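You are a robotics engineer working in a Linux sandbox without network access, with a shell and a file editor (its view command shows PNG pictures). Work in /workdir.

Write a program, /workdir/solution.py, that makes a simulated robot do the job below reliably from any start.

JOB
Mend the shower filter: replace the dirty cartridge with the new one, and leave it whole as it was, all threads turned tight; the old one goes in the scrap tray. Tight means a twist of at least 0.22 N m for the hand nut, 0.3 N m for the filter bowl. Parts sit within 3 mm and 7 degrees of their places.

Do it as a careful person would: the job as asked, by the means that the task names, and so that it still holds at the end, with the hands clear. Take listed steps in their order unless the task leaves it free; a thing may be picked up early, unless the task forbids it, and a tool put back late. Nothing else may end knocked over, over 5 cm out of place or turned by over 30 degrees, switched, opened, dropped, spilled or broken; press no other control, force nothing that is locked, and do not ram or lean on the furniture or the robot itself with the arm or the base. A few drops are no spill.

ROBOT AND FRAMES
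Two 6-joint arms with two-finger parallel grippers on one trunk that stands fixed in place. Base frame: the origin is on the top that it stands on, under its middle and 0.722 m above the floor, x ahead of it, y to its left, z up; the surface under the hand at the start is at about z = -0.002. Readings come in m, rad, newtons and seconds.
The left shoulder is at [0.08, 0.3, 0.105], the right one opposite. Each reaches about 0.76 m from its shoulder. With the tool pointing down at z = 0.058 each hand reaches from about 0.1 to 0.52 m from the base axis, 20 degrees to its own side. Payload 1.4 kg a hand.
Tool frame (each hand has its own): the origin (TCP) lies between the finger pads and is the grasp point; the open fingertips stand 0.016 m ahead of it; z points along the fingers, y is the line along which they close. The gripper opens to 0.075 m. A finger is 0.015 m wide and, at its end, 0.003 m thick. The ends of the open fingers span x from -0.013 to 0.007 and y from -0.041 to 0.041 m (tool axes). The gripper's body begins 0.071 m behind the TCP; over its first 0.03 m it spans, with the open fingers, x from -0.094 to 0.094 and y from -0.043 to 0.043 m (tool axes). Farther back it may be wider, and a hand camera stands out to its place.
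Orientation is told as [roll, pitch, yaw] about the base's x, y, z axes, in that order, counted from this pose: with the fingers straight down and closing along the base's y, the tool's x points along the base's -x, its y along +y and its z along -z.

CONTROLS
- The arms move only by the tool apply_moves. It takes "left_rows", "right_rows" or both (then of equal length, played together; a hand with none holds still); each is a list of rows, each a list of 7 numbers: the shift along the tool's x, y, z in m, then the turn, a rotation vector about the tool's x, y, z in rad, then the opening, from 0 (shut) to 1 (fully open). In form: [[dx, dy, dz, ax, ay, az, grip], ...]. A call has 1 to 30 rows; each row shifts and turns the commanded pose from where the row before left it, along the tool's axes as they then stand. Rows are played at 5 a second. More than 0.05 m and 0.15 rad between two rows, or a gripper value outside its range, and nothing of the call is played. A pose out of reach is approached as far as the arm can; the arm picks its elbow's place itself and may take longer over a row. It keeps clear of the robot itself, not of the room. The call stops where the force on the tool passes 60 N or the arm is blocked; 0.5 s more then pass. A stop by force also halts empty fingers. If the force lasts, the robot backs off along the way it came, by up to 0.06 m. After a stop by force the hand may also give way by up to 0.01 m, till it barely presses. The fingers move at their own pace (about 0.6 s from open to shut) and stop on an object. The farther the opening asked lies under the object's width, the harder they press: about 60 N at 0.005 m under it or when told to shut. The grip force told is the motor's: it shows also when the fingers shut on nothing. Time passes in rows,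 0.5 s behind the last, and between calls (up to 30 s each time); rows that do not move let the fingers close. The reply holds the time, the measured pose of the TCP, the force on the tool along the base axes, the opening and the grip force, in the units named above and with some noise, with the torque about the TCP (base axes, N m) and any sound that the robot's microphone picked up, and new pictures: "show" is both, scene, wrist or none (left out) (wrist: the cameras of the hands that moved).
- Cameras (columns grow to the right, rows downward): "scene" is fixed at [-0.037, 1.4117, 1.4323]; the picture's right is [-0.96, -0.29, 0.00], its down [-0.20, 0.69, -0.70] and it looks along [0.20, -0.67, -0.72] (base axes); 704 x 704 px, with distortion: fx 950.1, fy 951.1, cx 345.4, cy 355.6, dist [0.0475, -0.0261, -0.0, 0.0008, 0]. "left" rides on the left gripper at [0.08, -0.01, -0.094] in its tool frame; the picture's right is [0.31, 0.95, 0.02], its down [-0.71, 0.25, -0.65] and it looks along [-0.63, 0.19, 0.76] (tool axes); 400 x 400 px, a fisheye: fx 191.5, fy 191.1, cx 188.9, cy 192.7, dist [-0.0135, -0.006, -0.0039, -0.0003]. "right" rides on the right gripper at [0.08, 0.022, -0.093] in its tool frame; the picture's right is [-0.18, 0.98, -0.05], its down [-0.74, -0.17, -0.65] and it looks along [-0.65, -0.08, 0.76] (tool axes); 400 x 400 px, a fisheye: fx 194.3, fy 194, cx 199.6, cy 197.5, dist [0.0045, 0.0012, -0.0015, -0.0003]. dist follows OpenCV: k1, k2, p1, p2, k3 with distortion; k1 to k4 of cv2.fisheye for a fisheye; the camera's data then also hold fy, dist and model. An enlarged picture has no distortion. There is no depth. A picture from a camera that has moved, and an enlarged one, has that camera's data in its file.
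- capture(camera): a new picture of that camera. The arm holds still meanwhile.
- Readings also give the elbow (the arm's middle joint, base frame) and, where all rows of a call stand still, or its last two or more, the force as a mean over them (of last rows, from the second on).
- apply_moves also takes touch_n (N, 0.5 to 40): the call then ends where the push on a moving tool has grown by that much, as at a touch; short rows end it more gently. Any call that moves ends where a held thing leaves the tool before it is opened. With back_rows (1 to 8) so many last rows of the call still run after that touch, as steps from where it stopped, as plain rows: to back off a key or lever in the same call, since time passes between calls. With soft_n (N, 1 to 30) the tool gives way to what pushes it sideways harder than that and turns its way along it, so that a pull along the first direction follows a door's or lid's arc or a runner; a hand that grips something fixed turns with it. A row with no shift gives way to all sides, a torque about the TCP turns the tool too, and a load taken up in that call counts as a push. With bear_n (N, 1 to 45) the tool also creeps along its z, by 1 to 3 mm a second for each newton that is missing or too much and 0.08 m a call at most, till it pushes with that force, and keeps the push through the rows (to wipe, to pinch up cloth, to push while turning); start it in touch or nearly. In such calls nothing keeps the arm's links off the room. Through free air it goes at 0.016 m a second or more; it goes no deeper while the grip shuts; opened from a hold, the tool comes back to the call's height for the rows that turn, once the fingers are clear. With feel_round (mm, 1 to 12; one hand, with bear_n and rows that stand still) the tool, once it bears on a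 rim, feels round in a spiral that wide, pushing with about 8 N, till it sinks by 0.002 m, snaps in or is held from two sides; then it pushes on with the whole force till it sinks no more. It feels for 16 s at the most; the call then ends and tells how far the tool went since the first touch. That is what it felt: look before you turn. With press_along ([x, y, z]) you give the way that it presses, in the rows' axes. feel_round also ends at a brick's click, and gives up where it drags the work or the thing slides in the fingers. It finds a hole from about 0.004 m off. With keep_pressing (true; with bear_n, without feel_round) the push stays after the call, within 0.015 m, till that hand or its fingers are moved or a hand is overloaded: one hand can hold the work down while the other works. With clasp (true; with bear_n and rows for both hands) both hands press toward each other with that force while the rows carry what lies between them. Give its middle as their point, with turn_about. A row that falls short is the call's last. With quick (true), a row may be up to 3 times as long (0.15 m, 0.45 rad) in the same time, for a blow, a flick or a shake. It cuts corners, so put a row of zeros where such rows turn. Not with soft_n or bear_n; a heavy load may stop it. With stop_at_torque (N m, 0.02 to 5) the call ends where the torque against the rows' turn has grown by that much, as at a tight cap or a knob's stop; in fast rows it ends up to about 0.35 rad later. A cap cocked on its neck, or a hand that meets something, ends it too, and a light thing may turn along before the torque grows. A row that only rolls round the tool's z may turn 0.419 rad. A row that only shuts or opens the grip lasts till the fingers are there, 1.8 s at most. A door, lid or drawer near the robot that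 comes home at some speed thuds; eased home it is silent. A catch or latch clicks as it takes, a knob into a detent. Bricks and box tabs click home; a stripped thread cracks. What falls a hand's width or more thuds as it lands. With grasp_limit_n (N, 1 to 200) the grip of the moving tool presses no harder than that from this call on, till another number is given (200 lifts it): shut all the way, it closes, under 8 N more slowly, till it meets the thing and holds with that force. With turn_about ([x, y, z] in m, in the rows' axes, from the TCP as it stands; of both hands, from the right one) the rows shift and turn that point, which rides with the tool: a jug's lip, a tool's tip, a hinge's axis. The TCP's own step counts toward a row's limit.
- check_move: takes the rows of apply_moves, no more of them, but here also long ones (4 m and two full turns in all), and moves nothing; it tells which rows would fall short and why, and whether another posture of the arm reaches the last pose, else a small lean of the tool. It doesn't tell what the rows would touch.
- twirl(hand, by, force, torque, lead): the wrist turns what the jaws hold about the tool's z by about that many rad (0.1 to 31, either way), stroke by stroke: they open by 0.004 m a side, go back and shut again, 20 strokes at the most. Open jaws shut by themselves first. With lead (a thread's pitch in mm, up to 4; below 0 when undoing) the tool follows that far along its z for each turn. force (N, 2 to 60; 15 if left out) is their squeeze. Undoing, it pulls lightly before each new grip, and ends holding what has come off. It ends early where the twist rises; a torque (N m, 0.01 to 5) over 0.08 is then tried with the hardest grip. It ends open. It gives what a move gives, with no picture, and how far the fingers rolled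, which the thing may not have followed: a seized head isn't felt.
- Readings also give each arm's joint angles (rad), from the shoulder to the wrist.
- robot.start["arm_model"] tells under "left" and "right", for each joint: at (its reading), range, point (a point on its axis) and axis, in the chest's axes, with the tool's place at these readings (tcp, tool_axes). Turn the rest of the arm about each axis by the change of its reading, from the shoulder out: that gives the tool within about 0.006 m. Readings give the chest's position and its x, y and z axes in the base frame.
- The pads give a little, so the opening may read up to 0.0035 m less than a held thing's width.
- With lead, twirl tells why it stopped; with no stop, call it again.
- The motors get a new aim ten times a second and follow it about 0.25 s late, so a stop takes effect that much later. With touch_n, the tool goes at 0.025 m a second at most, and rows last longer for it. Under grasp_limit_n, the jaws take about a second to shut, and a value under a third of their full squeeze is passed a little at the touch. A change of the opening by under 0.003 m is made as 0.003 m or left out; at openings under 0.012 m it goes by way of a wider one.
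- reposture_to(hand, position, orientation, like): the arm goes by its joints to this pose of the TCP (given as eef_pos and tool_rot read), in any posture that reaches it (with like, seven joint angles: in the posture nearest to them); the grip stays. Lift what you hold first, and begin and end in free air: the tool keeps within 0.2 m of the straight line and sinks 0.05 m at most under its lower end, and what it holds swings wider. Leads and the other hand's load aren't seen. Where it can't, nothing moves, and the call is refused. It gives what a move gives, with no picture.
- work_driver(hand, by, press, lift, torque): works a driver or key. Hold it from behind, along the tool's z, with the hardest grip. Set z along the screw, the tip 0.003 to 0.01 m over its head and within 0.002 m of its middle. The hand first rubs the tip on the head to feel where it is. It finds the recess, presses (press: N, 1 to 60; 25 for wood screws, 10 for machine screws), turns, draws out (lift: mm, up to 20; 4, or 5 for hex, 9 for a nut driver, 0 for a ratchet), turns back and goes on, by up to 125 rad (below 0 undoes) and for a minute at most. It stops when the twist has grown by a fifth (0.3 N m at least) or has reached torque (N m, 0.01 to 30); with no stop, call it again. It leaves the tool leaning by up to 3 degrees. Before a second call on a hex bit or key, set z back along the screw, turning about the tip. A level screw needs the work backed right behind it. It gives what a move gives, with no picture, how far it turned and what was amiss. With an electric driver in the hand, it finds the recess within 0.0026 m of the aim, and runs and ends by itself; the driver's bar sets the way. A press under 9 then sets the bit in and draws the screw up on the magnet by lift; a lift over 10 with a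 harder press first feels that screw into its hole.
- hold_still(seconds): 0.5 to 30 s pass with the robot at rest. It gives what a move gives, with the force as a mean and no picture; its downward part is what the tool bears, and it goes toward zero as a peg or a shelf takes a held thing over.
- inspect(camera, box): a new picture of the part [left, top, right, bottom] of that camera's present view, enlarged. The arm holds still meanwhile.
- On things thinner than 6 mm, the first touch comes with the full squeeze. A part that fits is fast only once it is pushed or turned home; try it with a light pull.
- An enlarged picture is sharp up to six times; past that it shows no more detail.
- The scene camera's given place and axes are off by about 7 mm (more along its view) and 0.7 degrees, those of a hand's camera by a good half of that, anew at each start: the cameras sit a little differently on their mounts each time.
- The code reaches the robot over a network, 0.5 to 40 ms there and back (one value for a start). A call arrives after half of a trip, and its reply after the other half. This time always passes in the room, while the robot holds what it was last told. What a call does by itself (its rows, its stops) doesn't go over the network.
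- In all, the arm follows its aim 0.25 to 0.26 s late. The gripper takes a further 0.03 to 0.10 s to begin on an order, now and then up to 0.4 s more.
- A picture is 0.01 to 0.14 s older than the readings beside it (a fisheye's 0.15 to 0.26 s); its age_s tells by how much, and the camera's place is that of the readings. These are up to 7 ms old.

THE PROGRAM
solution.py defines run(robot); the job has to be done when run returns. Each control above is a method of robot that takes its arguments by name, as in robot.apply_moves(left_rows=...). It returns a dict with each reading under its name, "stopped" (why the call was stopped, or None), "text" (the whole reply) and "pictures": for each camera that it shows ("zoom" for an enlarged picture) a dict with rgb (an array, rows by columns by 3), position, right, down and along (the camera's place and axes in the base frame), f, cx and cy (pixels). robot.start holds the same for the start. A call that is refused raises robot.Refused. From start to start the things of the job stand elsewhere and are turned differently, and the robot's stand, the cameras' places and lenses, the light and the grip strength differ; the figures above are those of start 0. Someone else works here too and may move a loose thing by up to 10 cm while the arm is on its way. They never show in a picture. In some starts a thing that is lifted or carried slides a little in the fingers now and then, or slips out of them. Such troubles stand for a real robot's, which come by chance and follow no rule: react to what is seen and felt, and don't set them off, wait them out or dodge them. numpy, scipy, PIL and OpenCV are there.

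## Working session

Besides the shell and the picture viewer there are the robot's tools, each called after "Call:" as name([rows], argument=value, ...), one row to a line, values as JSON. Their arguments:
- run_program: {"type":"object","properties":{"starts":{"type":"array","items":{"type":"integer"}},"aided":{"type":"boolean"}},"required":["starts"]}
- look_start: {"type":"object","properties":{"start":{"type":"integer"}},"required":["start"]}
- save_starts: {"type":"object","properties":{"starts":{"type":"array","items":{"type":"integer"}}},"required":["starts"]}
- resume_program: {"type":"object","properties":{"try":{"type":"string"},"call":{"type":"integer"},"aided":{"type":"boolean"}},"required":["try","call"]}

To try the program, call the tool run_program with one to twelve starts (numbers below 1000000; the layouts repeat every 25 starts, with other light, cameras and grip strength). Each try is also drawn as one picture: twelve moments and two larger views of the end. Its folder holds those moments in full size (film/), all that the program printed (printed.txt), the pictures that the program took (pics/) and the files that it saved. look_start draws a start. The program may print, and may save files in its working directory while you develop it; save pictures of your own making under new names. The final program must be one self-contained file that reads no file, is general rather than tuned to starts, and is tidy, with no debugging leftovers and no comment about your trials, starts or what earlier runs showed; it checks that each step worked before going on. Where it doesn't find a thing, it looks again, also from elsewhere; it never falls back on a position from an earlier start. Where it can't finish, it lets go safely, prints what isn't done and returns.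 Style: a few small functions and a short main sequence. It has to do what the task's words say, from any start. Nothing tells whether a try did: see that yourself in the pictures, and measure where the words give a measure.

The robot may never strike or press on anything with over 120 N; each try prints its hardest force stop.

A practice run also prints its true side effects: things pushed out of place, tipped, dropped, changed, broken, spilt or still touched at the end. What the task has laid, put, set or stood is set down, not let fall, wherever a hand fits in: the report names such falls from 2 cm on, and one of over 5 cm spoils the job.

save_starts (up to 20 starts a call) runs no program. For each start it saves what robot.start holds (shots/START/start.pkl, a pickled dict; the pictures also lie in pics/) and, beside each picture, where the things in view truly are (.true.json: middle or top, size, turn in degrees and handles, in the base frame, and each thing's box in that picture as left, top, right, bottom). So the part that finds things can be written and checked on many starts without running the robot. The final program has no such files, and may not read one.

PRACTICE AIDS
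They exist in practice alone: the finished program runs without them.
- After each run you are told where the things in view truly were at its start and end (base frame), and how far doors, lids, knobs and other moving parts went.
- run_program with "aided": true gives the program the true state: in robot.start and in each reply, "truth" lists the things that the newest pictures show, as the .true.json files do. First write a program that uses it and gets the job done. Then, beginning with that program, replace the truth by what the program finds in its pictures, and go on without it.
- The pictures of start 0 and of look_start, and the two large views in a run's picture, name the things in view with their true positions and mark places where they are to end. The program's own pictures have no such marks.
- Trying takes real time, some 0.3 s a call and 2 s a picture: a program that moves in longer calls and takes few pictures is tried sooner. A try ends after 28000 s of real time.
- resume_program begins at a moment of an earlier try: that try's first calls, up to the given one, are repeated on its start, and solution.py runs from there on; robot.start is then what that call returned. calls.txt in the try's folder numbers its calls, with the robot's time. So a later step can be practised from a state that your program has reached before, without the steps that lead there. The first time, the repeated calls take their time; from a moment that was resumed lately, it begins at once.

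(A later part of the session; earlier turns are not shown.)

```bash
cd /workdir/dev; cat src/h_find.py src/i_hands.py
```

```text
# ---------------------------------------------------------------- finding things

FOUND = 0.4  # the share of its outline that shows where a thing truly is
CELL = 0.004


def colour_map(bench, thing, height, views):
    """A grid over the bench at this height, and how like the thing's colour each cell looks."""
    x, y = np.mgrid[0.08:0.54:CELL, -0.64:0.64:CELL]
    points, total, count = np.dstack([x, y, 0 * x + height]), 0, 0
    for view in views:
        pixels = view.pixels(points)
        seen = view.shows(pixels) & (norm(points - view.pose[:3, 3], axis=-1) < 0.5)
        seen[seen] = ~view.hides(points[seen])
        total, count = total + seen[..., None] * np.log(sample(view.shades, pixels) + 0.08), count + seen
    shades, hue_first = total / np.maximum(count, 1)[..., None], np.eye(3) - 0.2
    shades = (shades - np.median(shades[(count > 1) & (bench.off_board(points) < 0)], axis=0)) @ hue_first
    wanted = np.log(np.add(thing.colour, 20) / np.add(WOOD, 20)) @ hue_first
    strong = np.interp(shades @ wanted / (wanted @ wanted), (0.2, 0.7), (0, 1))
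    return points, (count > 1) * strong * np.interp(unit(shades) @ unit(wanted), (0.6, 0.9), (0, 1))


def likely_places(bench, thing, height):
    """Where the surveys show a patch of the thing's colour and size, the likeliest first."""
    score, size = 0, thing.radius / CELL
    for arm in bench.arms:
        points, like = colour_map(bench, thing, height, arm.views)
        score = np.maximum(score, gaussian_filter(like, 0.5 * size) - gaussian_filter(like, 1.6 * size))
    peaks = (score == maximum_filter(score, 13)) & (score > 0.08)
    score *= np.interp(bench.off_board(points), (0.02, 0.1), (1, 0.5))
    return points[peaks][np.argsort(-score[peaks])[:4]]


def guesses(bench, thing, height):
    """Copies of the thing where it was last seen, then where its colour shows, if need be in new pictures."""
    known = thing.pose is not None
    if known:
        yield replace(thing)
    for look_again in (True,) if known else (False, True):
        for arm in bench.arms if look_again else ():
            make_way(bench, arm)
            arm.views = survey(bench, arm)
        yield from (thing.placed(point) for point in likely_places(bench, thing, height))


def best_fit(trials, views, shift, spin, growth=0.005):
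    """Fit each of the trials; tells the share found of the best one, and that one."""
    shares = []
    for trial in trials:
        fit(trial, views, shift, spin, growth)
        shares.append(fit(trial, views, 0.002, np.minimum(spin, 0.05), growth))
    return max(shares), trials[np.argmax(shares)]


def look_round(bench, arm, thing, above=None, enlarged=True):
    """Pictures of the thing from three sides, with the fingers just over it or above that height."""
    away = thing.at(0.5) - arm.base
    over = arm.base + heading(bearing(away)) * max(norm(away[:2]), 0.21) + UP * ((above or thing.at(1)[2]) + 0.03)
    views = []
    for swing in (0.9, -0.9, 0):
        travel(bench, arm, arm.stance(over, 0.1, swing))
        views.append(arm.look(thing if enlarged else None, 0.016))
    return views


def arm_for(bench, point, wanted=None):
    """The wanted arm, or else the worker, if it reaches the point; otherwise the nearer arm."""
    wanted = wanted or bench.worker
    if wanted and apart(point, wanted.base) < REACH:
        return wanted
    return min(bench.arms, key=lambda arm: apart(point, arm.base))


def locate(bench, part, wanted=None):
    """Find how and where the part stands or lies; tells the arm that is over it."""
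    tilts = [0 * UP] + [heading(0.57 * n) * np.pi / 2 for n in range(11)] + [heading(1.05 * n) * 0.4 for n in range(6)]
    for guess in guesses(bench, part, bench.top + min(part.height / 2, part.radius)):
        arm = arm_for(bench, guess.at(0.5), wanted)
        views = look_round(bench, arm, guess)
        share, best = best_fit([guess], views, 0.004, (0.04, 0.04, 0))
        for _ in range(3):
            if share < 1.4 * FOUND and not bench.on_rod(guess):
                trials = [best] + [part.placed(best.at(0.5), turn(tilt)) for tilt in tilts]
                share, best = best_fit(trials, views, 0.008, (0.2, 0.2, 0.2))
        if share > FOUND:
            part.pose, part.scale = best.pose, best.scale
            return arm
    raise Failed(f"the {part.name} is not to be seen")


def find_filter(bench):
    """Find the closed filter, which tells the size of all its parts and the arm that works on it."""
    for guess in guesses(bench, bench.filter, 0.138):
        arm, best = arm_for(bench, guess.at(0.5)), guess.placed(at_height(guess.at(0.5), 0.082))
        for enlarged, shift in ((False, 0.008), (True, 0.003)):
            trials = [best.placed(best.at(0.5), turn(best.tilt) @ turn(UP * yaw)) for yaw in np.arange(-0.8, 0.8, 0.16)]
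            views = look_round(bench, arm, best, enlarged=enlarged)
            share, best = best_fit(trials, views, shift, (0.05, 0.05, 0.08), 0.02)
        if share > FOUND:
            bench.worker, bench.filter.pose = arm, best.pose
            for thing in (bench.filter, bench.head, bench.cradle, bench.mat, *bench.parts):
                thing.scale = best.scale
            return
    raise Failed("the filter is not to be seen")


def find_mat(bench):
    """Find the mat, by its colour or beside the filter; it tells how the board lies."""
    foot, mat = bench.filter.at(0), bench.mat
    for guess in guesses(bench, mat, foot[2]):
        trials = [mat.placed(middle, turn(UP * yaw)) for yaw in np.arange(-0.3, 0.31, 0.075)
                  for middle in (guess.at(0), foot - turn(UP * yaw) @ MAT_TO_CRADLE * mat.scale)]
        views = min(bench.arms, key=lambda arm: apart(guess.at(0), arm.base)).views
        best = best_fit(trials, views, (0.007, 0.007, 0.004), (0.01, 0.01, 0.04))[1]
        if best_fit([best], bench.worker.views + [bench.worker.look()], 0.004, (0.01, 0.01, 0.02))[0] > 1.1 * FOUND:
            mat.pose = best.pose
            return
    raise Failed("the mat is not to be seen")


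def find_cradle(bench):
    """Measure the place of the cradle, of which the filter hides a good part."""
    cradle = bench.cradle
    cradle.pose = bench.mat.pose @ frame(MAT_TO_CRADLE * cradle.scale)
    views = look_round(bench, bench.worker, cradle, bench.filter.at(1)[2])
    trials = [replace(cradle, pose=cradle.pose @ frame((*shift, 0)))
              for shift in itertools.product((0, -0.007, 0.007), repeat=2)]
    cradle.pose = best_fit(trials, views, (0.003, 0.003, 0.002), (0.005, 0.005, 0.02), 0)[1].pose


def see_tray(bench, guess, views):
    """Take the tray's middle from the patch of its colour nearest to the guess; tells if there is one."""
    points, like = colour_map(bench, guess, bench.top + 0.012, views)
    patches, count = label(gaussian_filter(like, 1) > 0.4)
    for patch in sorted((points[patches == n + 1] for n in range(count)), key=lambda p: apart(p, guess.at(0)).mean()):
        middle, sides, _ = cv2.minAreaRect(np.float32(patch[:, :2]))
        if 0.07 < min(sides) and max(sides) < 0.15 and apart(at_height(middle, 0), guess.at(0)) < 0.13:
            bench.tray.pose = frame(at_height(middle, bench.top))
            return True
    return False


def find_tray(bench):
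    for guess in guesses(bench, bench.tray, bench.top + 0.012):
        if see_tray(bench, guess, look_round(bench, arm_for(bench, guess.at(0)), guess, 0.11, enlarged=False)):
            return
    raise Failed("the scrap tray is not to be seen")


def find_rod(bench, level):
    """Measure where the end of the rod is that stands out above this level."""
    head = bench.head
    foot = max(level, 0.06)
    drums = [(radius, max(bottom - foot, 0), top - foot) for radius, bottom, top in head.drums if top > foot]
    rod = replace(head, name="rod", drums=drums, pose=head.pose @ frame(UP * foot * head.scale))
    if best_fit([rod], look_round(bench, bench.worker, rod), (0.003, 0.003, 0.0015), (0, 0, 0), 0)[0] < FOUND:
        raise Failed("the rod is not to be seen")
    head.pose = moved(head.pose, rod.at(1) - head.at(1))


# ---------------------------------------------------------------- carrying parts

def travel(bench, arm, goal):
    """Go to the goal or to just above it, no higher than is needed to clear everything."""
    make_way(bench, arm)
    arm.move(*way_over(bench, arm, goal), rest=2)
    arm.anchor()


def way_over(bench, arm, goal):
    bulk = HAND
    if arm.held:
        rim = [arm.held.radius * heading(angle) for angle in np.arange(0, 6.2, 0.52)]
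        bulk = np.r_[HAND, apply(arm.grasp, rim)]
    for floor in np.arange(0.075, 0.2, 0.02):
        way = arm.arc(*[arm.raised(end, max(floor - apply(end, bulk)[:, 2].min(), 0)) for end in (arm.aim, goal)])
        if min(bench.clearance(apply(pose, bulk), bench.standing(arm.held)) for pose in way) > 0.018:
            break
    return way


def make_way(bench, working=None):
    """Take all but the working arm to their rest, up and out at the side."""
    for arm in bench.arms:
        rest = arm.stance(arm.base + heading(np.sign(arm.base[1])) * 0.22 + UP * 0.22, 0.5)
        if arm is not working and norm(gap(arm.aim, rest)) > 0.05:
            arm.move(*arm.arc(arm.raised(arm.aim, max(0.22 - arm.aim[2, 3], 0)), rest))


def presenting(bench, arm, grasp, *points):
    """The easiest poses that bring the foot of a part so grasped to the points, or None."""
    lean = np.clip(np.arctan2(-grasp[0, 2], -grasp[2, 2]), -0.62, 0.62)
    options = []
    for swing in np.arange(-1.6, 1.7, 0.4):
        poses = [arm.stance(point, lean, swing) for point in points]
        poses = [moved(pose, point - (pose @ grasp)[:3, 3]) for pose, point in zip(poses, points)]
        options.append((abs(swing) + 100 * bench.crowding(arm, poses[0]), poses))
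    options.sort(key=lambda option: option[0])
    return next((poses for _, poses in options if all(map(arm.reaches, poses))), None)


def lift_for(bench, part):
    """How far the part has to go along its axis to be clear."""
    return bench.head.at(1, 0.02)[2] - part.at(0)[2] if bench.on_rod(part) else 0.03


def best_grip(bench, arm, part, goals):
    """The easiest hold from which the arm can lift the part and stand it at the goals; either end may be its top."""
    options = []
    for axes in (part.pose[:3, :3], part.pose[:3, :3] @ FINGERS_DOWN)[:2 if part.bore else 1]:
        turned = part.placed(part.at(0.5), axes)
        point, tilt = turned.at(1, -part.pinch), turned.tilt * (norm(turned.tilt) > 0.07)
        for lean, swing in itertools.product(np.arange(-1, 1.05, 0.1), np.arange(-3, 3.1, 0.3)):
            pose = frame(point, turn(tilt)) @ frame(-point) @ arm.stance(point, lean, swing)
            if pose[2, 2] < -0.6:
                cost = 3 * abs(lean - 0.12) + 0.3 * abs(swing) + 100 * bench.crowding(arm, pose)
                options.append((cost, pose, turned.pose))
    for _, pose, part.pose in sorted(options, key=lambda option: option[0]):
        if (arm.reaches(pose) and arm.reaches(moved(pose, UP * (lift_for(bench, part) + 0.01)))
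                and presenting(bench, arm, inv(pose) @ part.pose, *goals)):
            return pose
    raise Failed(f"the {part.name} lies where it cannot be gripped")


def shut_on(arm, part, force):
    arm.settle(tries=3)
    if abs(arm.jaws(0, force) + 0.001 - part.width) > 0.005:
        raise Failed(f"the fingers missed the {part.name}")


def see_in_hand(arm):
    """Measure how the held part sits in the fingers."""
    view = arm.look(arm.held)
    for shift, spin in ((0.0015, 0.04), (0.005, 0.15)):
        seen = replace(arm.held)
        if fit(seen, [view], shift, (spin, spin, spin)) > FOUND:
            arm.held.pose, arm.grasp = seen.pose, inv(arm.pose) @ seen.pose
            return
    raise Failed(f"the {arm.held.name} is not to be seen in the hand")


def pick_up(bench, arm, part, *goals):
    """Lift a part that has just been located, unscrewing it if need be."""
    if part.pitch and bench.on_rod(part):
        unscrew(bench, arm, part)
    else:
        pose = best_grip(bench, arm, part, goals)
        travel(bench, arm, pose)
        if fit(part, [arm.look(part)], 0.001, (0.01, 0.01, 0)) < 0.8 * FOUND:
            raise Failed(f"the {part.name} has been moved")
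        arm.move(pose, speed=0.06)
        shut_on(arm, part, 25 + 8 * part.weight)
    arm.held, arm.grasp = part, inv(arm.pose) @ part.pose
    along = bench.head.pose[:3, 2] if bench.on_rod(part) else UP
    arm.move(moved(arm.aim, along * lift_for(bench, part)), speed=0.04, rest=2)
    see_in_hand(arm)


def carry(bench, arm, goal, above):
    """Bring the foot of the held part to the point above the goal, upright."""
    for _ in range(2):
        poses = presenting(bench, arm, arm.grasp, goal, above)
        if not poses:
            raise Failed(f"the {arm.held.name} cannot be brought to its place as it is held")
        travel(bench, arm, poses[1])
        see_in_hand(arm)
    arm.move(poses[1], speed=0.06)
    arm.settle(0.001, arm.grasp[:3, 3], 3)


def touch_down(arm):
    """Sink in small steps till the held part bears on something."""
    for _ in range(30):
        arm.move(moved(arm.aim, -UP * 0.002))
        if arm.pose[2, 3] - arm.aim[2, 3] > 0.0035:
            arm.move(moved(arm.aim, UP * (arm.pose[2, 3] - arm.aim[2, 3] - 0.001)))
            return
    raise Failed(f"there is nothing under the {arm.held.name}")


def let_go(arm, rise=0.03):
    """Open a little, rise clear, and open wide."""
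    part, arm.held = arm.held, None
    if part:
        arm.move(arm.aim)
    arm.jaws(arm.reading("gripper_width") + 0.016)
    arm.move(arm.raised(arm.aim, rise), speed=0.06)
    arm.jaws(0.075)


def set_down(bench, arm, spot):
    """Stand the held part at the spot and see that it stands there."""
    part = arm.held
    carry(bench, arm, spot, spot + UP * 0.022)
    touch_down(arm)
    let_go(arm)
    part.pose = frame(part.at(0))
    if fit(part, [arm.look(part)]) < FOUND:
        locate(bench, part)
    if norm(part.tilt) > 0.2 or apart(part.at(0), spot) > 0.03:
        raise Failed(f"the {part.name} does not stand where it was put")
    part.pose = frame(at_height(part.at(0), spot[2]))


# ---------------------------------------------------------------- threads

def widest_stroke(arm, point, lift=0.0):
    """The lean, and the swing to either side, for turning a part that is then lifted so far."""
    for span, lean in itertools.product(np.arange(1.45, 0.5, -0.15), np.arange(0.1, 0.65, 0.05)):
        poses = [arm.stance(point + UP * 0.008, lean, swing) for swing in (-span, span)]
        if lean < 0.22 + 4 * lift and all(map(arm.reaches, poses + [arm.stance(point + UP * lift, lean)])):
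            return lean, span
    raise Failed("the arm has no room to turn there")


def swing_to(arm, part, end, press=0.0, **options):
    """Swing the hand round the part as far as it reaches; tells if a torque ended it. Pressing, it follows the thread."""
    axis, rise = frame(part.at(1)), part.pitch / (2 * np.pi) if press else 0
    angles = np.linspace(0, end - arm.swing, int(abs(end - arm.swing) / 0.105) + 2)[1:]
    poses = [axis @ frame(UP * rise * angle, turn(UP * angle)) @ inv(axis) @ arm.aim for angle in angles]
    return arm.move(*itertools.takewhile(arm.reaches, poses), press=press, **options)


def take_hold(arm, part, lean, swing, force):
    """Open, swing back round the threaded part, see where it has got to, and shut on it."""
    arm.held = None
    arm.jaws(part.width + 0.02)
    views = [arm.look(part)]
    swing_to(arm, part, swing, rest=1)
    if fit(part, views + [arm.look(part)], 0.002, (0.01, 0.01, 0)) < FOUND / 1.5:
        raise Failed(f"the {part.name} has left its thread")
    arm.move(arm.stance(part.at(1, -part.pinch), lean, swing), speed=0.05)
    shut_on(arm, part, force)


def comes_off(arm, part, least):
    """Pull lightly; tells if the part follows by at least so much, and then keeps hold of it."""
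    arm.move(arm.aim)
    aim, height = arm.aim, arm.pose[2, 3]
    if not arm.held:
        arm.held, arm.grasp = part, inv(arm.pose) @ frame(part.at(0))
    arm.move(moved(aim, UP * (height + 0.0055 - aim[2, 3])), speed=0.02)
    if arm.pose[2, 3] < height + least:
        arm.held = None
        arm.move(aim)
    return arm.held is part


def unscrew(bench, arm, part):
    """Turn the part loose, stroke by stroke, till it comes off its thread."""
    for stroke in range(30):
        lean, span = widest_stroke(arm, part.at(1, -part.pinch), lift_for(bench, part) + 0.012 if stroke > 3 else 0)
        take_hold(arm, part, lean, -span, 40 if stroke % 5 else 200)
        swing_to(arm, part, span, press=2)
        if stroke > 3 and comes_off(arm, part, 0.003):
            swing_to(arm, part, 0)
            return
        arm.move(arm.aim)
    raise Failed(f"the {part.name} does not come off")


def screw_tight(arm, part):
    """Run the part down its thread with a light grip, then tighten it with a hard one."""
    for _ in range(30):
        lean, span = widest_stroke(arm, part.at(1, -part.pinch))
        take_hold(arm, part, lean, span, 12)
        if swing_to(arm, part, -span, press=3, stop_at_torque=0.12):
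            take_hold(arm, part, lean, 0.5, 200)
            for swing in np.arange(0.475, -0.7, -0.025):
                swing_to(arm, part, swing, press=4)
                if arm.reading("ft_torque")[2] > part.twist:
                    arm.move(arm.pose)
                    return
        arm.move(arm.aim)
    raise Failed(f"the {part.name} does not come tight")


def thread_takes(arm, part):
    """Press the part on its thread, turn it back and then forward; tells if that holds it."""
    arm.move(moved(arm.aim, UP * (arm.pose[2, 3] - arm.aim[2, 3] - 0.001)), press=2 + part.weight)
    for end in (1.45, -1.45):
        swing_to(arm, part, end, press=2 + part.weight)
    if comes_off(arm, part, 0.0015):
        swing_to(arm, part, 1.45)
    return not arm.held


def slip_on(arm, mouth):
    """Lower the held part onto the mouth, at places in a spiral round it, till it goes on."""
    part = arm.held
    for attempt in range(14):
        place = mouth + heading(2.4 * attempt) * 0.0006 * np.sqrt(attempt)
        above = moved(arm.aim, place + UP * 0.004 - (arm.aim @ arm.grasp)[:3, 3])
        arm.move(above, speed=0.03)
        arm.settle(0.0005, arm.grasp[:3, 3], 4)
        arm.move(moved(above, -UP * (0.007 if part.pitch else 0.01)), speed=0.015)
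        arm.move(arm.aim, press=1.5 + part.weight)
        see_in_hand(arm)
        if thread_takes(arm, part) if part.pitch else part.at(0)[2] < mouth[2] - 0.0045:
            return
        arm.move(moved(above, UP * 0.003), speed=0.03, rest=1)
        see_in_hand(arm)
    raise Failed(f"the {part.name} does not go on")
```

```bash
cd /workdir/dev; cat src/j_job.py; cat build.py; ls; ls src
```

```text
# ---------------------------------------------------------------- the job

def look_over(bench):
    """Calibrate the arms and find all that the job needs."""
    wake(bench)
    find_filter(bench)
    find_mat(bench)
    find_tray(bench)
    locate(bench, bench.new)


def seat(bench, whole):
    """See that the closed filter stands square in the cradle, which keeps its head from turning."""
    arm = bench.worker
    for _ in range(2):
        find_cradle(bench)
        find_filter(bench)
        goals = [bench.cradle.pose @ frame(axes=turn(UP * quarter * np.pi / 2)) for quarter in range(4)]
        goal = min(goals, key=lambda pose: norm(gap(pose, whole.pose)))
        if (np.abs(gap(goal, whole.pose)) < (0.012, 0.012, 0.0045, 0.04, 0.04, 0.14)).all():
            bench.head.pose, whole.pose = whole.pose @ frame(UP * SEAT * whole.scale), None
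            for part in bench.parts[:-1]:
                part.pose = bench.home(part)
            return
        pick_up(bench, arm, whole, goal[:3, 3])
        for _ in range(2):
            arm.move(arm.raised(goal @ inv(arm.grasp), 0.016), speed=0.04, rest=2)
            arm.settle(0.001, arm.grasp[:3, 3])
            see_in_hand(arm)
        touch_down(arm)
        let_go(arm)
    raise Failed("the filter does not go into its cradle")


def put_aside(bench, part, taker=None):
    """Stand the part on a free spot that the worker reaches, and the arm that is to take it from there."""
    arm = locate(bench, part)
    spot = bench.free_spot(part, taker or arm)
    pick_up(bench, arm, part, spot, spot + UP * 0.05)
    set_down(bench, arm, spot)


def scrap(bench, part):
    """Stand the part in the tray, by way of the other arm if need be."""
    tray, arm = bench.tray, arm_for(bench, bench.tray.at(0))
    if arm is not bench.worker and (bench.on_rod(part) or arm_for(bench, part.at(0), arm) is not arm):
        put_aside(bench, part, arm)
    pick_up(bench, locate(bench, part, arm), part, tray.at(0), tray.at(0, 0.05))
    find_tray(bench)
    set_down(bench, arm, tray.at(0, 0.004))
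    find_tray(bench)
    if apart(part.at(0), tray.at(0)) > 0.03:
        raise Failed(f"the {part.name} is not in the tray")


def at_hand(bench, part):
    """Tells if the part stands upright, off the rod and within the worker's reach."""
    return norm(part.tilt) < 0.15 and not bench.on_rod(part) and arm_for(bench, part.at(0)) is bench.worker


def bring_over(bench, arm, part):
    """Pick the part up and hold it upright over the end of the rod."""
    above, home = bench.head.at(1, 0.02), bench.home(part)[:3, 3]
    locate(bench, part)
    if not at_hand(bench, part):
        raise Failed(f"the {part.name} has been moved")
    pick_up(bench, arm, part, home, above + UP * 0.01)
    carry(bench, arm, home, above)


def install(bench, part):
    """Put the part in its place in the filter, tight if it has a thread."""
    arm, head = bench.worker, bench.head
    if not at_hand(bench, part):
        put_aside(bench, part)
    if part is bench.bowl:
        locate(bench, bench.nut)
        head.pose = moved(head.pose, (bench.nut.at(0) - bench.home(bench.nut)[:3, 3]) * [1, 1, 0])
    else:
        find_rod(bench, part.level)
    bring_over(bench, arm, part)
    slip_on(arm, head.at(0, COLLAR * head.scale) if part is bench.bowl else head.at(1))
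    level = bench.home(part)[2, 3]
    if part.pitch:
        screw_tight(arm, part)
    else:
        down = head.pose[:3, 2] * (level + 0.002 - part.at(0)[2])
        arm.move(frame(arm.pose[:3, 3] + down, arm.aim[:3, :3]), speed=0.03)
        touch_down(arm)
    let_go(arm)
    part.pose = bench.home(part)
    locate(bench, part)
    if not bench.on_rod(part) or part.at(0)[2] > level + 0.0025:
        raise Failed(f"the {part.name} is not down in its place")


def recover(bench):
    """Stand what is still held on a free spot, and take the open hands up."""
    for arm in bench.arms:
        part = arm.held
        if part and arm.reading("gripper_width") < part.width - 0.008:
            arm.held = None
            part.pose = bench.home(part) if bench.on_rod(part) else frame(at_height(part.at(0), bench.top))
        elif part:
            with contextlib.suppress(Failed):
                arm.move(arm.raised(arm.aim, max(lift_for(bench, part), 0)), speed=0.04)
                set_down(bench, arm, bench.free_spot(part, arm))
        if arm.grip < 1:
            let_go(arm)


def persist(bench, step, part):
    for _ in range(4):
        try:
            return step(bench, part)
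        except Failed as trouble:
            print(f"Trying again, as {trouble}.")
            recover(bench)
    raise Failed(f"the {part.name} could not be put where it belongs")


def run(robot):
    bench = Bench(robot)
    steps = [(seat, bench.filter),
             *[(put_aside, part) for part in (bench.bowl, bench.nut, bench.block, bench.spacer)],
             (scrap, bench.dirty),
             *[(install, part) for part in (bench.new, bench.spacer, bench.block, bench.nut, bench.bowl)]]
    try:
        look_over(bench)
        for step, part in steps:
            persist(bench, step, part)
        print("The filter is mended and the dirty cartridge is in the scrap tray.")
    except Failed as trouble:
        print(f"The filter is not mended: {trouble}.")
    with contextlib.suppress(Failed):
        make_way(bench)


import sys,glob
src=''.join(open(f).read() for f in sorted(glob.glob('/workdir/dev/src/*.py'))).rstrip()+'\n'
open('/workdir/dev/core.py','w').write(src)
if len(sys.argv)>1:
    extra='' if sys.argv[1]=='final' else '\n\n'+open('/workdir/dev/devtail.py').read()+''.join(open('/workdir/dev/'+f).read() for f in sys.argv[1:] if f!='dev')
    open('/workdir/solution.py','w').write(src+extra)
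__pycache__
ba0.py
bl.py
build.py
core.py
devtail.py
e1.py
e10.py
e2.py
e3.py
e4.py
e5.py
e6.py
e7.py
e8.py
e9.py
ed.py
fit0.py
fit1.py
fr0.py
h1.py
lg.sh
lib0.py
m1.png
m2.png
m3.png
m4.png
mont.py
off.py
p1.py
p2.py
p3.py
p4.py
px.py
src
src_ctx2
src_ctx3
st.py
t1.py
t2.py
t3.py
t4.py
tcal.py
v1.py
v10.py
v11.py
v2.py
v3.py
v4.py
v5.py
v6.py
v7.py
v8.py
v9.py
w1.py
w2.py
w3.py
w4.py
w5.py
w6.py
w7.py
w8.py
a_base.py
b_view.py
c_arm.py
e_fit.py
f_calib.py
g_bench.py
h_find.py
i_hands.py
j_job.py
```

```bash
cd /workdir/dev; cat devtail.py; cat e10.py; cat ed.py; cat lg.sh
```

```text
# ======== dev only
import sys, pickle, time, traceback, glob, os, copy
np.set_printoptions(suppress=True, linewidth=250, precision=4)
G=globals(); R=[None]; VIEWS=[]; EXTRA={}; FITS=[]
class Log:
    def __init__(s, robot): s.r=robot; s.log=[('start',{},robot.start)]; s.start=robot.start; s.Refused=robot.Refused; s.T={}; s.see(robot.start); s.n=0; s.t=0
    def see(s,o):
        for t in o.get('truth',[]):
            if 'centre' in t: s.T[t['name']]=t
    def __getattr__(s, n):
        def f(**k):
            o=getattr(s.r,n)(**k); s.n+=1; s.see(o); s.t=o.get('time',s.t)
            s.log.append((n,k,{a:b for a,b in o.items() if a not in ('left','right','scene','zoom','pictures')}))
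            if o.get('stopped'): print('  STOP call',s.n,o['stopped'][:150])
            snd=[l for l in o['text'].split('\n') if 'sound' in l or 'heard' in l]
            if snd: print('  SOUND call',s.n,snd)
            if os.path.exists('/workdir/dev/HALT') or os.path.exists('HALT'): raise KeyboardInterrupt
            return o
        return f
    def tr(s,name):
        t=s.T.get(name); return t and (t['centre'],t['yaw'],t['tilt'])
_look=Arm.look
def _lk(self,*a,**k):
    v=_look(self,*a,**k); v.n=self.robot.n; v.truth=dict(self.robot.T); v.side=self.side; v.i=len(VIEWS)
    VIEWS.append({k:x for k,x in v.__dict__.items() if k not in('shades','slopes')} if a and a[0] else v.__dict__); return v
Arm.look=_lk
mm=lambda x:(np.array(x)*1e3).round(1)
_fit=fit
def fit(thing,views,*a,**k):
    before=replace(thing); sh=_fit(thing,views,*a,**k); who=sys._getframe(1).f_code.co_name
    FITS.append((R[0].n,who,before.__dict__,dict(thing.__dict__),[v.i for v in views],a,k,sh))
    if who!='best_fit': _say(who,thing,sh,before)
    return sh
def _say(who,thing,sh,before):
    t=R[0].T.get(thing.name if thing.name!='filter' else 'filter head'); print(R[0].n,f'   fit {who} {thing.name} {sh:.2f} at',mm(thing.at(.5)),'d',mm(thing.at(.5)-before.at(.5)),'tilt',np.degrees(np.r_[thing.tilt[:2],[bearing(thing.pose[:3,0])]*bool(len(thing.chains))]).round(1),f's{thing.scale:.3f}',*(['err',mm(thing.at(.5)-t['centre']),t['tilt']] if t else []))
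_best=best_fit
def best_fit(trials,*a,**k):
    b=replace(trials[0]); sh,t=_best(trials,*a,**k); _say(f'best{len(trials)}',t,sh,b); return sh,t
def _trace(name,enter=False):
    f=G[name]
    def g(*a,**k):
        names=[x.name if isinstance(x,Thing) else x.side if isinstance(x,Arm) else x.round(3) if isinstance(x,np.ndarray) else round(x,2) for x in a if isinstance(x,(Thing,Arm,float,int)) or getattr(x,'shape',0)==(3,)]
        if enter: print(R[0].n,f't{R[0].t:.0f} >',name,*names)
        r=f(*a,**k); arm=next((x for x in a if isinstance(x,Arm)),None)
        if not enter: print(R[0].n,' <',name,*names,bool(r) if r is not None else '',*(state(arm) if arm else []))
        return r
    g.__name__=name; G[name]=g
def state(arm): return 'z',mm(apply(arm.pose,PINCH)[2]),'lag',mm(gap(arm.pose,arm.aim)[[0,1,2,5]]),'w',mm(arm.reading('gripper_width')),'Tz',arm.reading('ft_torque')[2],R[0].tr('filter head') or ''
for _n in 'put_aside scrap install seat locate pick_up set_down slip_on screw_tight recover find_tray survey'.split():
    if _n in G: _trace(_n,True)
for _n in 'shut_on comes_off touch_down see_tray thread_takes'.split(): _trace(_n)
_move=Arm.move
def _mv(self,*p,**k):
    r=_move(self,*p,**k); who=sys._getframe(1).f_code.co_name
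    if k.get('press') or who=='comes_off' and 'speed' in k: print(R[0].n,'  ',who,f'sw{self.swing:.2f}',*state(self),*(['foot',mm(self.held.at(0)-sys._getframe(1).f_locals['mouth'])] if who=='slip_on' else []))
    return r
Arm.move=_mv
class _P(pickle.Pickler):
    def persistent_id(s,o): return 'robot' if isinstance(o,Log) else o.__name__ if isinstance(o,type) and o.__name__ in('Bench','Arm','View','Thing') else None
class _U(pickle.Unpickler):
    def persistent_load(s,p): return R[0] if p=='robot' else G[p]
def save(bench,name):
    vs=[v for a in bench.arms for v in a.views+[a.lens]]; keep=[(v.shades,v.slopes) for v in vs]
    for v in vs: v.shades=v.slopes=None
    _P(open(name+'.cp','wb')).dump((bench,R[0].n)); print('CHECKPOINT',name,'call',R[0].n)
    for v,k in zip(vs,keep): v.shades,v.slopes=k
def restore(path):
    b,R[0].n=_U(open(glob.glob('/workdir/runs/'+path+'.cp')[0],'rb')).load()
    for v in [v for a in b.arms for v in a.views]: v.shades=cv2.GaussianBlur(v.rgb/np.float32(255),(0,0),.6); v.slopes=np.gradient(v.shades,axis=(1,0))
    return b
_persist=persist
def persist(bench,step,part):
    save(bench,step.__name__+'_'+part.name.split()[0]); return _persist(bench,step,part)
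_recover=recover; TROUBLES=[0,4]
def recover(bench):
    traceback.print_exc(limit=-1,file=sys.stdout); TROUBLES[0]+=1
    if TROUBLES[0]>TROUBLES[1]: raise KeyboardInterrupt
    _recover(bench)
def dev(fn):
    def run(robot):
        out=sys.stdout; sys.stdout=open('out.txt','w',buffering=1); robot=R[0]=Log(robot); t=time.time()
        try: fn(robot)
        except BaseException: traceback.print_exc(file=sys.stdout); out.write('EXC '+traceback.format_exc()[-200:])
        finally:
            pickle.dump(dict(log=robot.log,views=[{k:x for k,x in v.items() if k not in('shades','slopes')} for v in VIEWS],extra=dict(EXTRA,T=robot.T),fits=FITS),open('log.pkl','wb'))
            print('real time',round(time.time()-t),'cpu',round(time.process_time()),'sim',robot.t); sys.stdout.flush()
    return run
job=run; run=dev(job)
@dev
def run(robot):
    bench=Bench(robot); TROUBLES[1]=1
    look_over(bench)
    persist(bench,seat,bench.filter)
    persist(bench,put_aside,bench.new)
    locate(bench,bench.new)
import re,glob
def sub(old,new,count=1):
    hits=[f for f in sorted(glob.glob('/workdir/dev/src/*.py')) if old in open(f).read()]
    assert len(hits)==1,(old,hits)
    s=open(hits[0]).read(); assert count==0 or s.count(old)==count,(old,s.count(old))
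    open(hits[0],'w').write(s.replace(old,new))
def func(name,new):
    """replace a top-level function by new text (may hold several functions, or none)"""
    for f in sorted(glob.glob('/workdir/dev/src/*.py')):
        s=open(f).read(); m=re.search(r'^def %s\(.*?(?=^\S|\Z)'%name,s,re.S|re.M)
        if m:
            open(f,'w').write(s[:m.start()]+(new.strip('\n')+'\n\n\n' if new.strip() else '')+s[m.end():]); return
    raise KeyError(name)
#!/bin/bash
# lg.sh run from to
awk -v a=${2:-0} -v b=${3:-99999} '$1+0>0{n=$1+0} n>=a && n<=b' /workdir/runs/$1/out.txt | sed -E 's/\(\[[0-9., -]*\], /(/; s/  +/ /g; s/\[ /[/g' | cut -c1-140 | grep -vE 'CHECKP|^Traceback|^ File|^ raise|^ *[~^]+$'
```

```bash
cd /workdir/dev; cat off.py; ls ../runs | tail -30
```

```text
# offline helpers
import pickle,sys,os,glob,json,time
sys.path.insert(0,'/workdir/dev')
from core import *
np.set_printoptions(suppress=True, linewidth=200, precision=4)
def load(run):
    d=pickle.load(open(glob.glob(f'/workdir/runs/{run}/log.pkl')[0],'rb')); vs=[]
    for x in d['views']:
        v=View.__new__(View); v.opening=.075; v.__dict__.update(x); v.shades=cv2.GaussianBlur(v.rgb/np.float32(255),(0,0),.6); v.slopes=np.gradient(v.shades,axis=(1,0)); vs.append(v)
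    return d,vs
def draw(v,things=(),size=600,col=(255,0,255),img=None):
    k=size/len(v.rgb); im=cv2.resize(v.rgb,(size,size),interpolation=cv2.INTER_CUBIC) if img is None else img
    for t in things:
        p,_=t.outline(v.pose[:3,3]); h=v.hides(p)
        for q,hh in zip((v.pixels(p)+.5)*k-.5,h): cv2.circle(im,(int(q[0]*16),int(q[1]*16)),20,(255,255,0) if hh else col,-1,cv2.LINE_AA,4)
    return im
def sheet(ims,cols,out='/workdir/dev/m1.png'):
    ims=list(ims)
    while len(ims)%cols: ims.append(ims[0]*0)
    cv2.imwrite(out,np.vstack([np.hstack(ims[i:i+cols]) for i in range(0,len(ims),cols)])[...,::-1])
class FR:
    def __init__(s,start): s.start=start
def replay(d,side='left'):
    """per call: cmd joints, measured joints, joint torques"""
    arm=Arm(FR(d['log'][0][2]),side); cmd=arm.read_pose; out=[]; q=arm.motors
    for i,(n,k,o) in enumerate(d['log']):
        if n=='apply_moves' and side+'_rows' in k:
            for r in k[side+'_rows']:
                cmd=cmd@frame(r[:3],turn(r[3:6])); q=arm.joints_for(cmd,q)
            arm.note(o,[q]); J=arm.chain(arm.motors)[1]
            out.append((i,q,arm.motors,J.T@np.r_[arm.reading('ft_force'),arm.reading('ft_torque')],len(k[side+'_rows'])))
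    return out
def scatter(xs,ys,size=300,lim=None,title=''):
    im=np.full((size,size,3),255,np.uint8); xs=np.array(xs);ys=np.array(ys)
    lx,ly=lim or (np.abs(xs).max()*1.05,np.abs(ys).max()*1.05)
    cv2.line(im,(size//2,0),(size//2,size),(200,200,200));cv2.line(im,(0,size//2),(size,size//2),(200,200,200));cv2.rectangle(im,(0,0),(size-1,size-1),(0,0,0))
    for x,y in zip(xs,ys): cv2.circle(im,(int(size/2*(1+x/lx)),int(size/2*(1-y/ly))),2,(200,0,0),-1)
    cv2.putText(im,f'{title} x{lx:.3g} y{ly:.3g}',(3,12),0,.4,(0,0,0)); return im
def profile(views,pose,rmax=.04,z0=-.01,z1=.13,step=.0002,scale=1.,near=True):
    """mean edge strength for circles (r,z) round the axis + silhouettes (left half: colour of the tangent plane)"""
    R,Z=np.meshgrid(np.arange(step,rmax,step),np.arange(z1,z0,-step)); acc=0;n=1e-9
    for v in views:
        for a in np.arange(0,6.28,.15):
            P=apply(pose,scale*(R[...,None]*heading(a)+Z[...,None]*UP)); px=v.pixels(P); al=unit(v.pixels(P+1e-4*(pose[:3,:3]@heading(a+np.pi/2)))-px)
            r,d=(sample(s,px) for s in v.slopes); c=norm(r*al[...,1:]-d*al[...,:1],axis=-1); k=norm(r*al[...,:1]+d*al[...,1:],axis=-1); ok=v.shows(px)
            acc=acc+ok*c**2/(c**2+20*k**2+.04**2); n=n+1
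    e=acc/n; e=cv2.applyColorMap((255*e/e.max()).astype(np.uint8),cv2.COLORMAP_INFERNO)[...,::-1].copy()
    cols=[]
    for v in views[:1]:
        eye=apply(inv(pose),v.pose[:3,3])/scale
        for sg in (1,-1):
            a=bearing(eye)+sg*np.arccos(np.minimum(R/norm(eye[:2]),1)); P=apply(pose,scale*np.dstack([R*np.cos(a),R*np.sin(a),Z])); cols.append(sample(v.rgb,v.pixels(P)))
    im=np.hstack([e]+cols); W=R.shape[1]
    for z in np.arange(np.ceil(z0*100)/100,z1,.01): y=min(int((z1-z)/step),len(im)-1); cv2.line(im,(0,y),(8,y),(0,255,255)); cv2.putText(im,str(round(z*1e3)),(10,y+4),0,.4,(0,255,255)); im[y,::5]=(0,255,255)
    for k in range(3):
        for r in np.arange(.01,rmax-1e-6,.01): im[::5,k*W+int(round(r/step))-1]=(0,255,255)
    from scipy.ndimage import maximum_filter
    e=acc/n; pk=np.argwhere((e==maximum_filter(e,7))&(e>.45*e.max())); pk=sorted(pk,key=lambda p:-e[tuple(p)])[:10]
    return im,[(round(R[tuple(p)]*1e3,1).item(),round(Z[tuple(p)]*1e3,1).item(),round(e[tuple(p)],2).item()) for p in pk]
def fits(d,name=None,who=None): return [(n,w,Thing(**b),Thing(**a),vi,args,k,sh) for n,w,b,a,vi,args,k,sh in d['fits'] if (name is None or name in b['name']) and (who is None or w==who)]

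def joints_log(d,side='left'):
    arm=Arm(FR(d['log'][0][2]),side); cmd=arm.read_pose; q=arm.motors; out={}
    for i,(n,k,o) in enumerate(d['log']):
        if n=='reposture_to' and k['hand']==side:
            cmd=frame(k['position'],Rotation.from_euler('xyz',k['orientation']).as_matrix()@FINGERS_DOWN); q=arm.joints_for(cmd,q)
        elif n=='apply_moves' and side+'_rows' in k:
            for r in k[side+'_rows']: cmd=cmd@frame(r[:3],turn(r[3:6])); q=arm.joints_for(cmd,q)
        else: continue
        arm.note(o,[q]); J=arm.chain(arm.motors)[1]
        out[i]=dict(q=q,m=arm.motors,cmd=cmd,pose=arm.read_pose,tau=J.T@np.r_[arm.reading('ft_force'),arm.reading('ft_torque')],J=J,o=o,k=k)
    return out
015_start105
015_start107
015_start108
015_start109
015_start110
015_start111
016_start112
016_start113
016_start114
016_start115
016_start116
016_start117
016_start118
016_start119
016_start120
016_start122
016_start123
017_start100
017_start103
017_start105
017_start107
017_start109
017_start114
018_start110
018_start112
018_start113
019_start100
019_start105
019_start109
019_start114
```

```bash
cd /workdir/dev; ./lg.sh 019_start109 60 260 | head -70
```

```text
81 fit find_mount fingers 0.71 at [4. -3.7 -9.7] d [4. -3.7 -9.7] tilt [0.1 0.1 0.2] s1.000
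91 fit best10 filter 0.45 at [346.2 226.2 86.8] d [6.2 2.2 4.8] tilt [4. -5. 19.] s0.999 err [-6.8 -7.8 16.8] 8
100 fit best10 filter 0.53 at [347.1 227.3 87.5] d [0.9 1.1 0.7] tilt [5.1 -5.9 23.2] s1.000 err [-5.9 -6.7 17.5] 8
100 fit best18 mat 0.66 at [341. 408.1 7.6] d [5. 0.1 -7.4] tilt [0.2 0.3 -8.2] s0.997
101 fit best1 mat 0.67 at [341. 408.1 7.5] d [0. 0. -0.1] tilt [0.2 0.4 -8.2] s0.998
101 t156 > find_tray
110 < see_tray scrap tray True
110 t181 > locate new cartridge
121 fit best1 new cartridge 0.18 at [221. -213.8 25.9] d [1. 6.2 0.4] tilt [1.3 -0.3] s1.000 err [-6. -11.8 1.9] 0
121 fit best19 new cartridge 0.70 at [219.3 -204.5 27.6] d [-1.7 9.3 1.7] tilt [0.1 1.3] s0.998 err [-7.7 -2.5 3.6] 0
121 t207 > seat filter
131 fit best9 cradle 0.47 at [313.4 216.2 9.1] d [0.2 1. 2. ] tilt [0.2 0.4 -8.1] s1.000
140 fit best10 filter 0.47 at [346.9 226.8 85.7] d [-0.2 -0.5 3.7] tilt [4.6 -5.3 23.4] s1.011 err [-6.1 -7.2 15.7] 8
149 fit best10 filter 0.53 at [346.9 226.7 87.7] d [0.1 -0.1 2. ] tilt [4.6 -6.1 20.8] s0.997 err [-6.1 -7.3 17.7] 8
149 t260 > pick_up left filter [0.313 0.216 0.009]
152 fit pick_up filter 0.56 at [347. 226.8 87.8] d [0. 0.1 0.1] tilt [4.7 -6.2 20.8] s0.997 err [-6. -7.2 17.8] 8
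154 < shut_on left filter 57 z 154.9 lag [-0.7 -0.2 0.1 -1.1] w 31.9 Tz 0.0 (-66.0, 8)
156 fit see_in_hand filter 0.56 at [340.6 226.8 106.8] d [0.3 0.1 0.1] tilt [4.6 -3.8 21.1] s0.997 err [-4.4 -6.2 18.8] 6
163 fit see_in_hand filter 0.52 at [313.9 215. 96.6] d [0.2 -0.1 -0.1] tilt [-0.1 0.3 -7.3] s0.997 err [-3.1 -5. 19.6] 0
170 fit see_in_hand filter 0.56 at [315.4 215.9 92.7] d [0.3 0.2 -0.1] tilt [0.4 0.6 -6.4] s0.997 err [-2.6 -5.1 19.7] 1
177 < touch_down left z 157.7 lag [0.7 -0.6 -1.1 -1.6] w 31.9 Tz 0.01 (-95.0, 0)
190 fit best9 cradle 0.33 at [312.6 215.9 10.5] d [-0.6 0.2 3.3] tilt [0.2 0.4 -8.2] s0.997
199 fit best10 filter 0.49 at [313. 216. 88.3] d [-0.6 -0.6 6.3] tilt [-0.3 1. -6.2] s0.999 err [-4. -6. 17.3] 0
208 fit best10 filter 0.56 at [313.5 216.1 89. ] d [0.5 0.1 0.6] tilt [-0.2 0.6 -6.2] s0.998 err [-3.5 -5.9 18. ] 0
208 t336 > pick_up left filter [0.313 0.216 0.01 ]
211 fit pick_up filter 0.58 at [313.1 216.2 88.8] d [-0.4 0.1 -0.1] tilt [-0.2 0.5 -6.2] s0.998 err [-3.9 -5.8 17.8] 0
213 < shut_on left filter 57 z 157.3 lag [-0.1 -0.6 -0.3 -6.8] w 32.2 Tz -0.01 (-95.0, 0)
215 fit see_in_hand filter 0.56 at [310.1 218.4 109. ] d [0.7 0.6 0.1] tilt [0.5 2.2 -6.3] s0.998 err [-2.9 -5.6 19. ] 2
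222 fit see_in_hand filter 0.56 at [312.1 215.9 96.8] d [0.1 -0.1 0. ] tilt [0.4 1. -8.2] s0.998 err [-2.9 -5.1 18.8] 1
229 fit see_in_hand filter 0.55 at [313.3 216.1 98.7] d [0.1 0. -0. ] tilt [0.2 0.5 -8.1] s0.998 err [-2.7 -5.9 18.7] 1
237 < touch_down left z 157.7 lag [4.9 -2.3 -1.1 2.1] w 32.2 Tz 0.04 (-97.0, 1)
Trying again, as the filter does not go into its cradle.
<run_path>.Failed: the filter does not go into its cradle
241 t365 > recover
241 t365 > seat filter
250 fit best9 cradle 0.35 at [313.3 216. 8.7] d [0.1 0.5 1.6] tilt [0.2 0.4 -8.4] s0.998
259 fit best10 filter 0.50 at [305.8 218.5 88.5] d [-1.6 0.3 6.5] tilt [-0.5 1. -8.1] s0.998 err [-4.2 -6.5 17.5] 0
```

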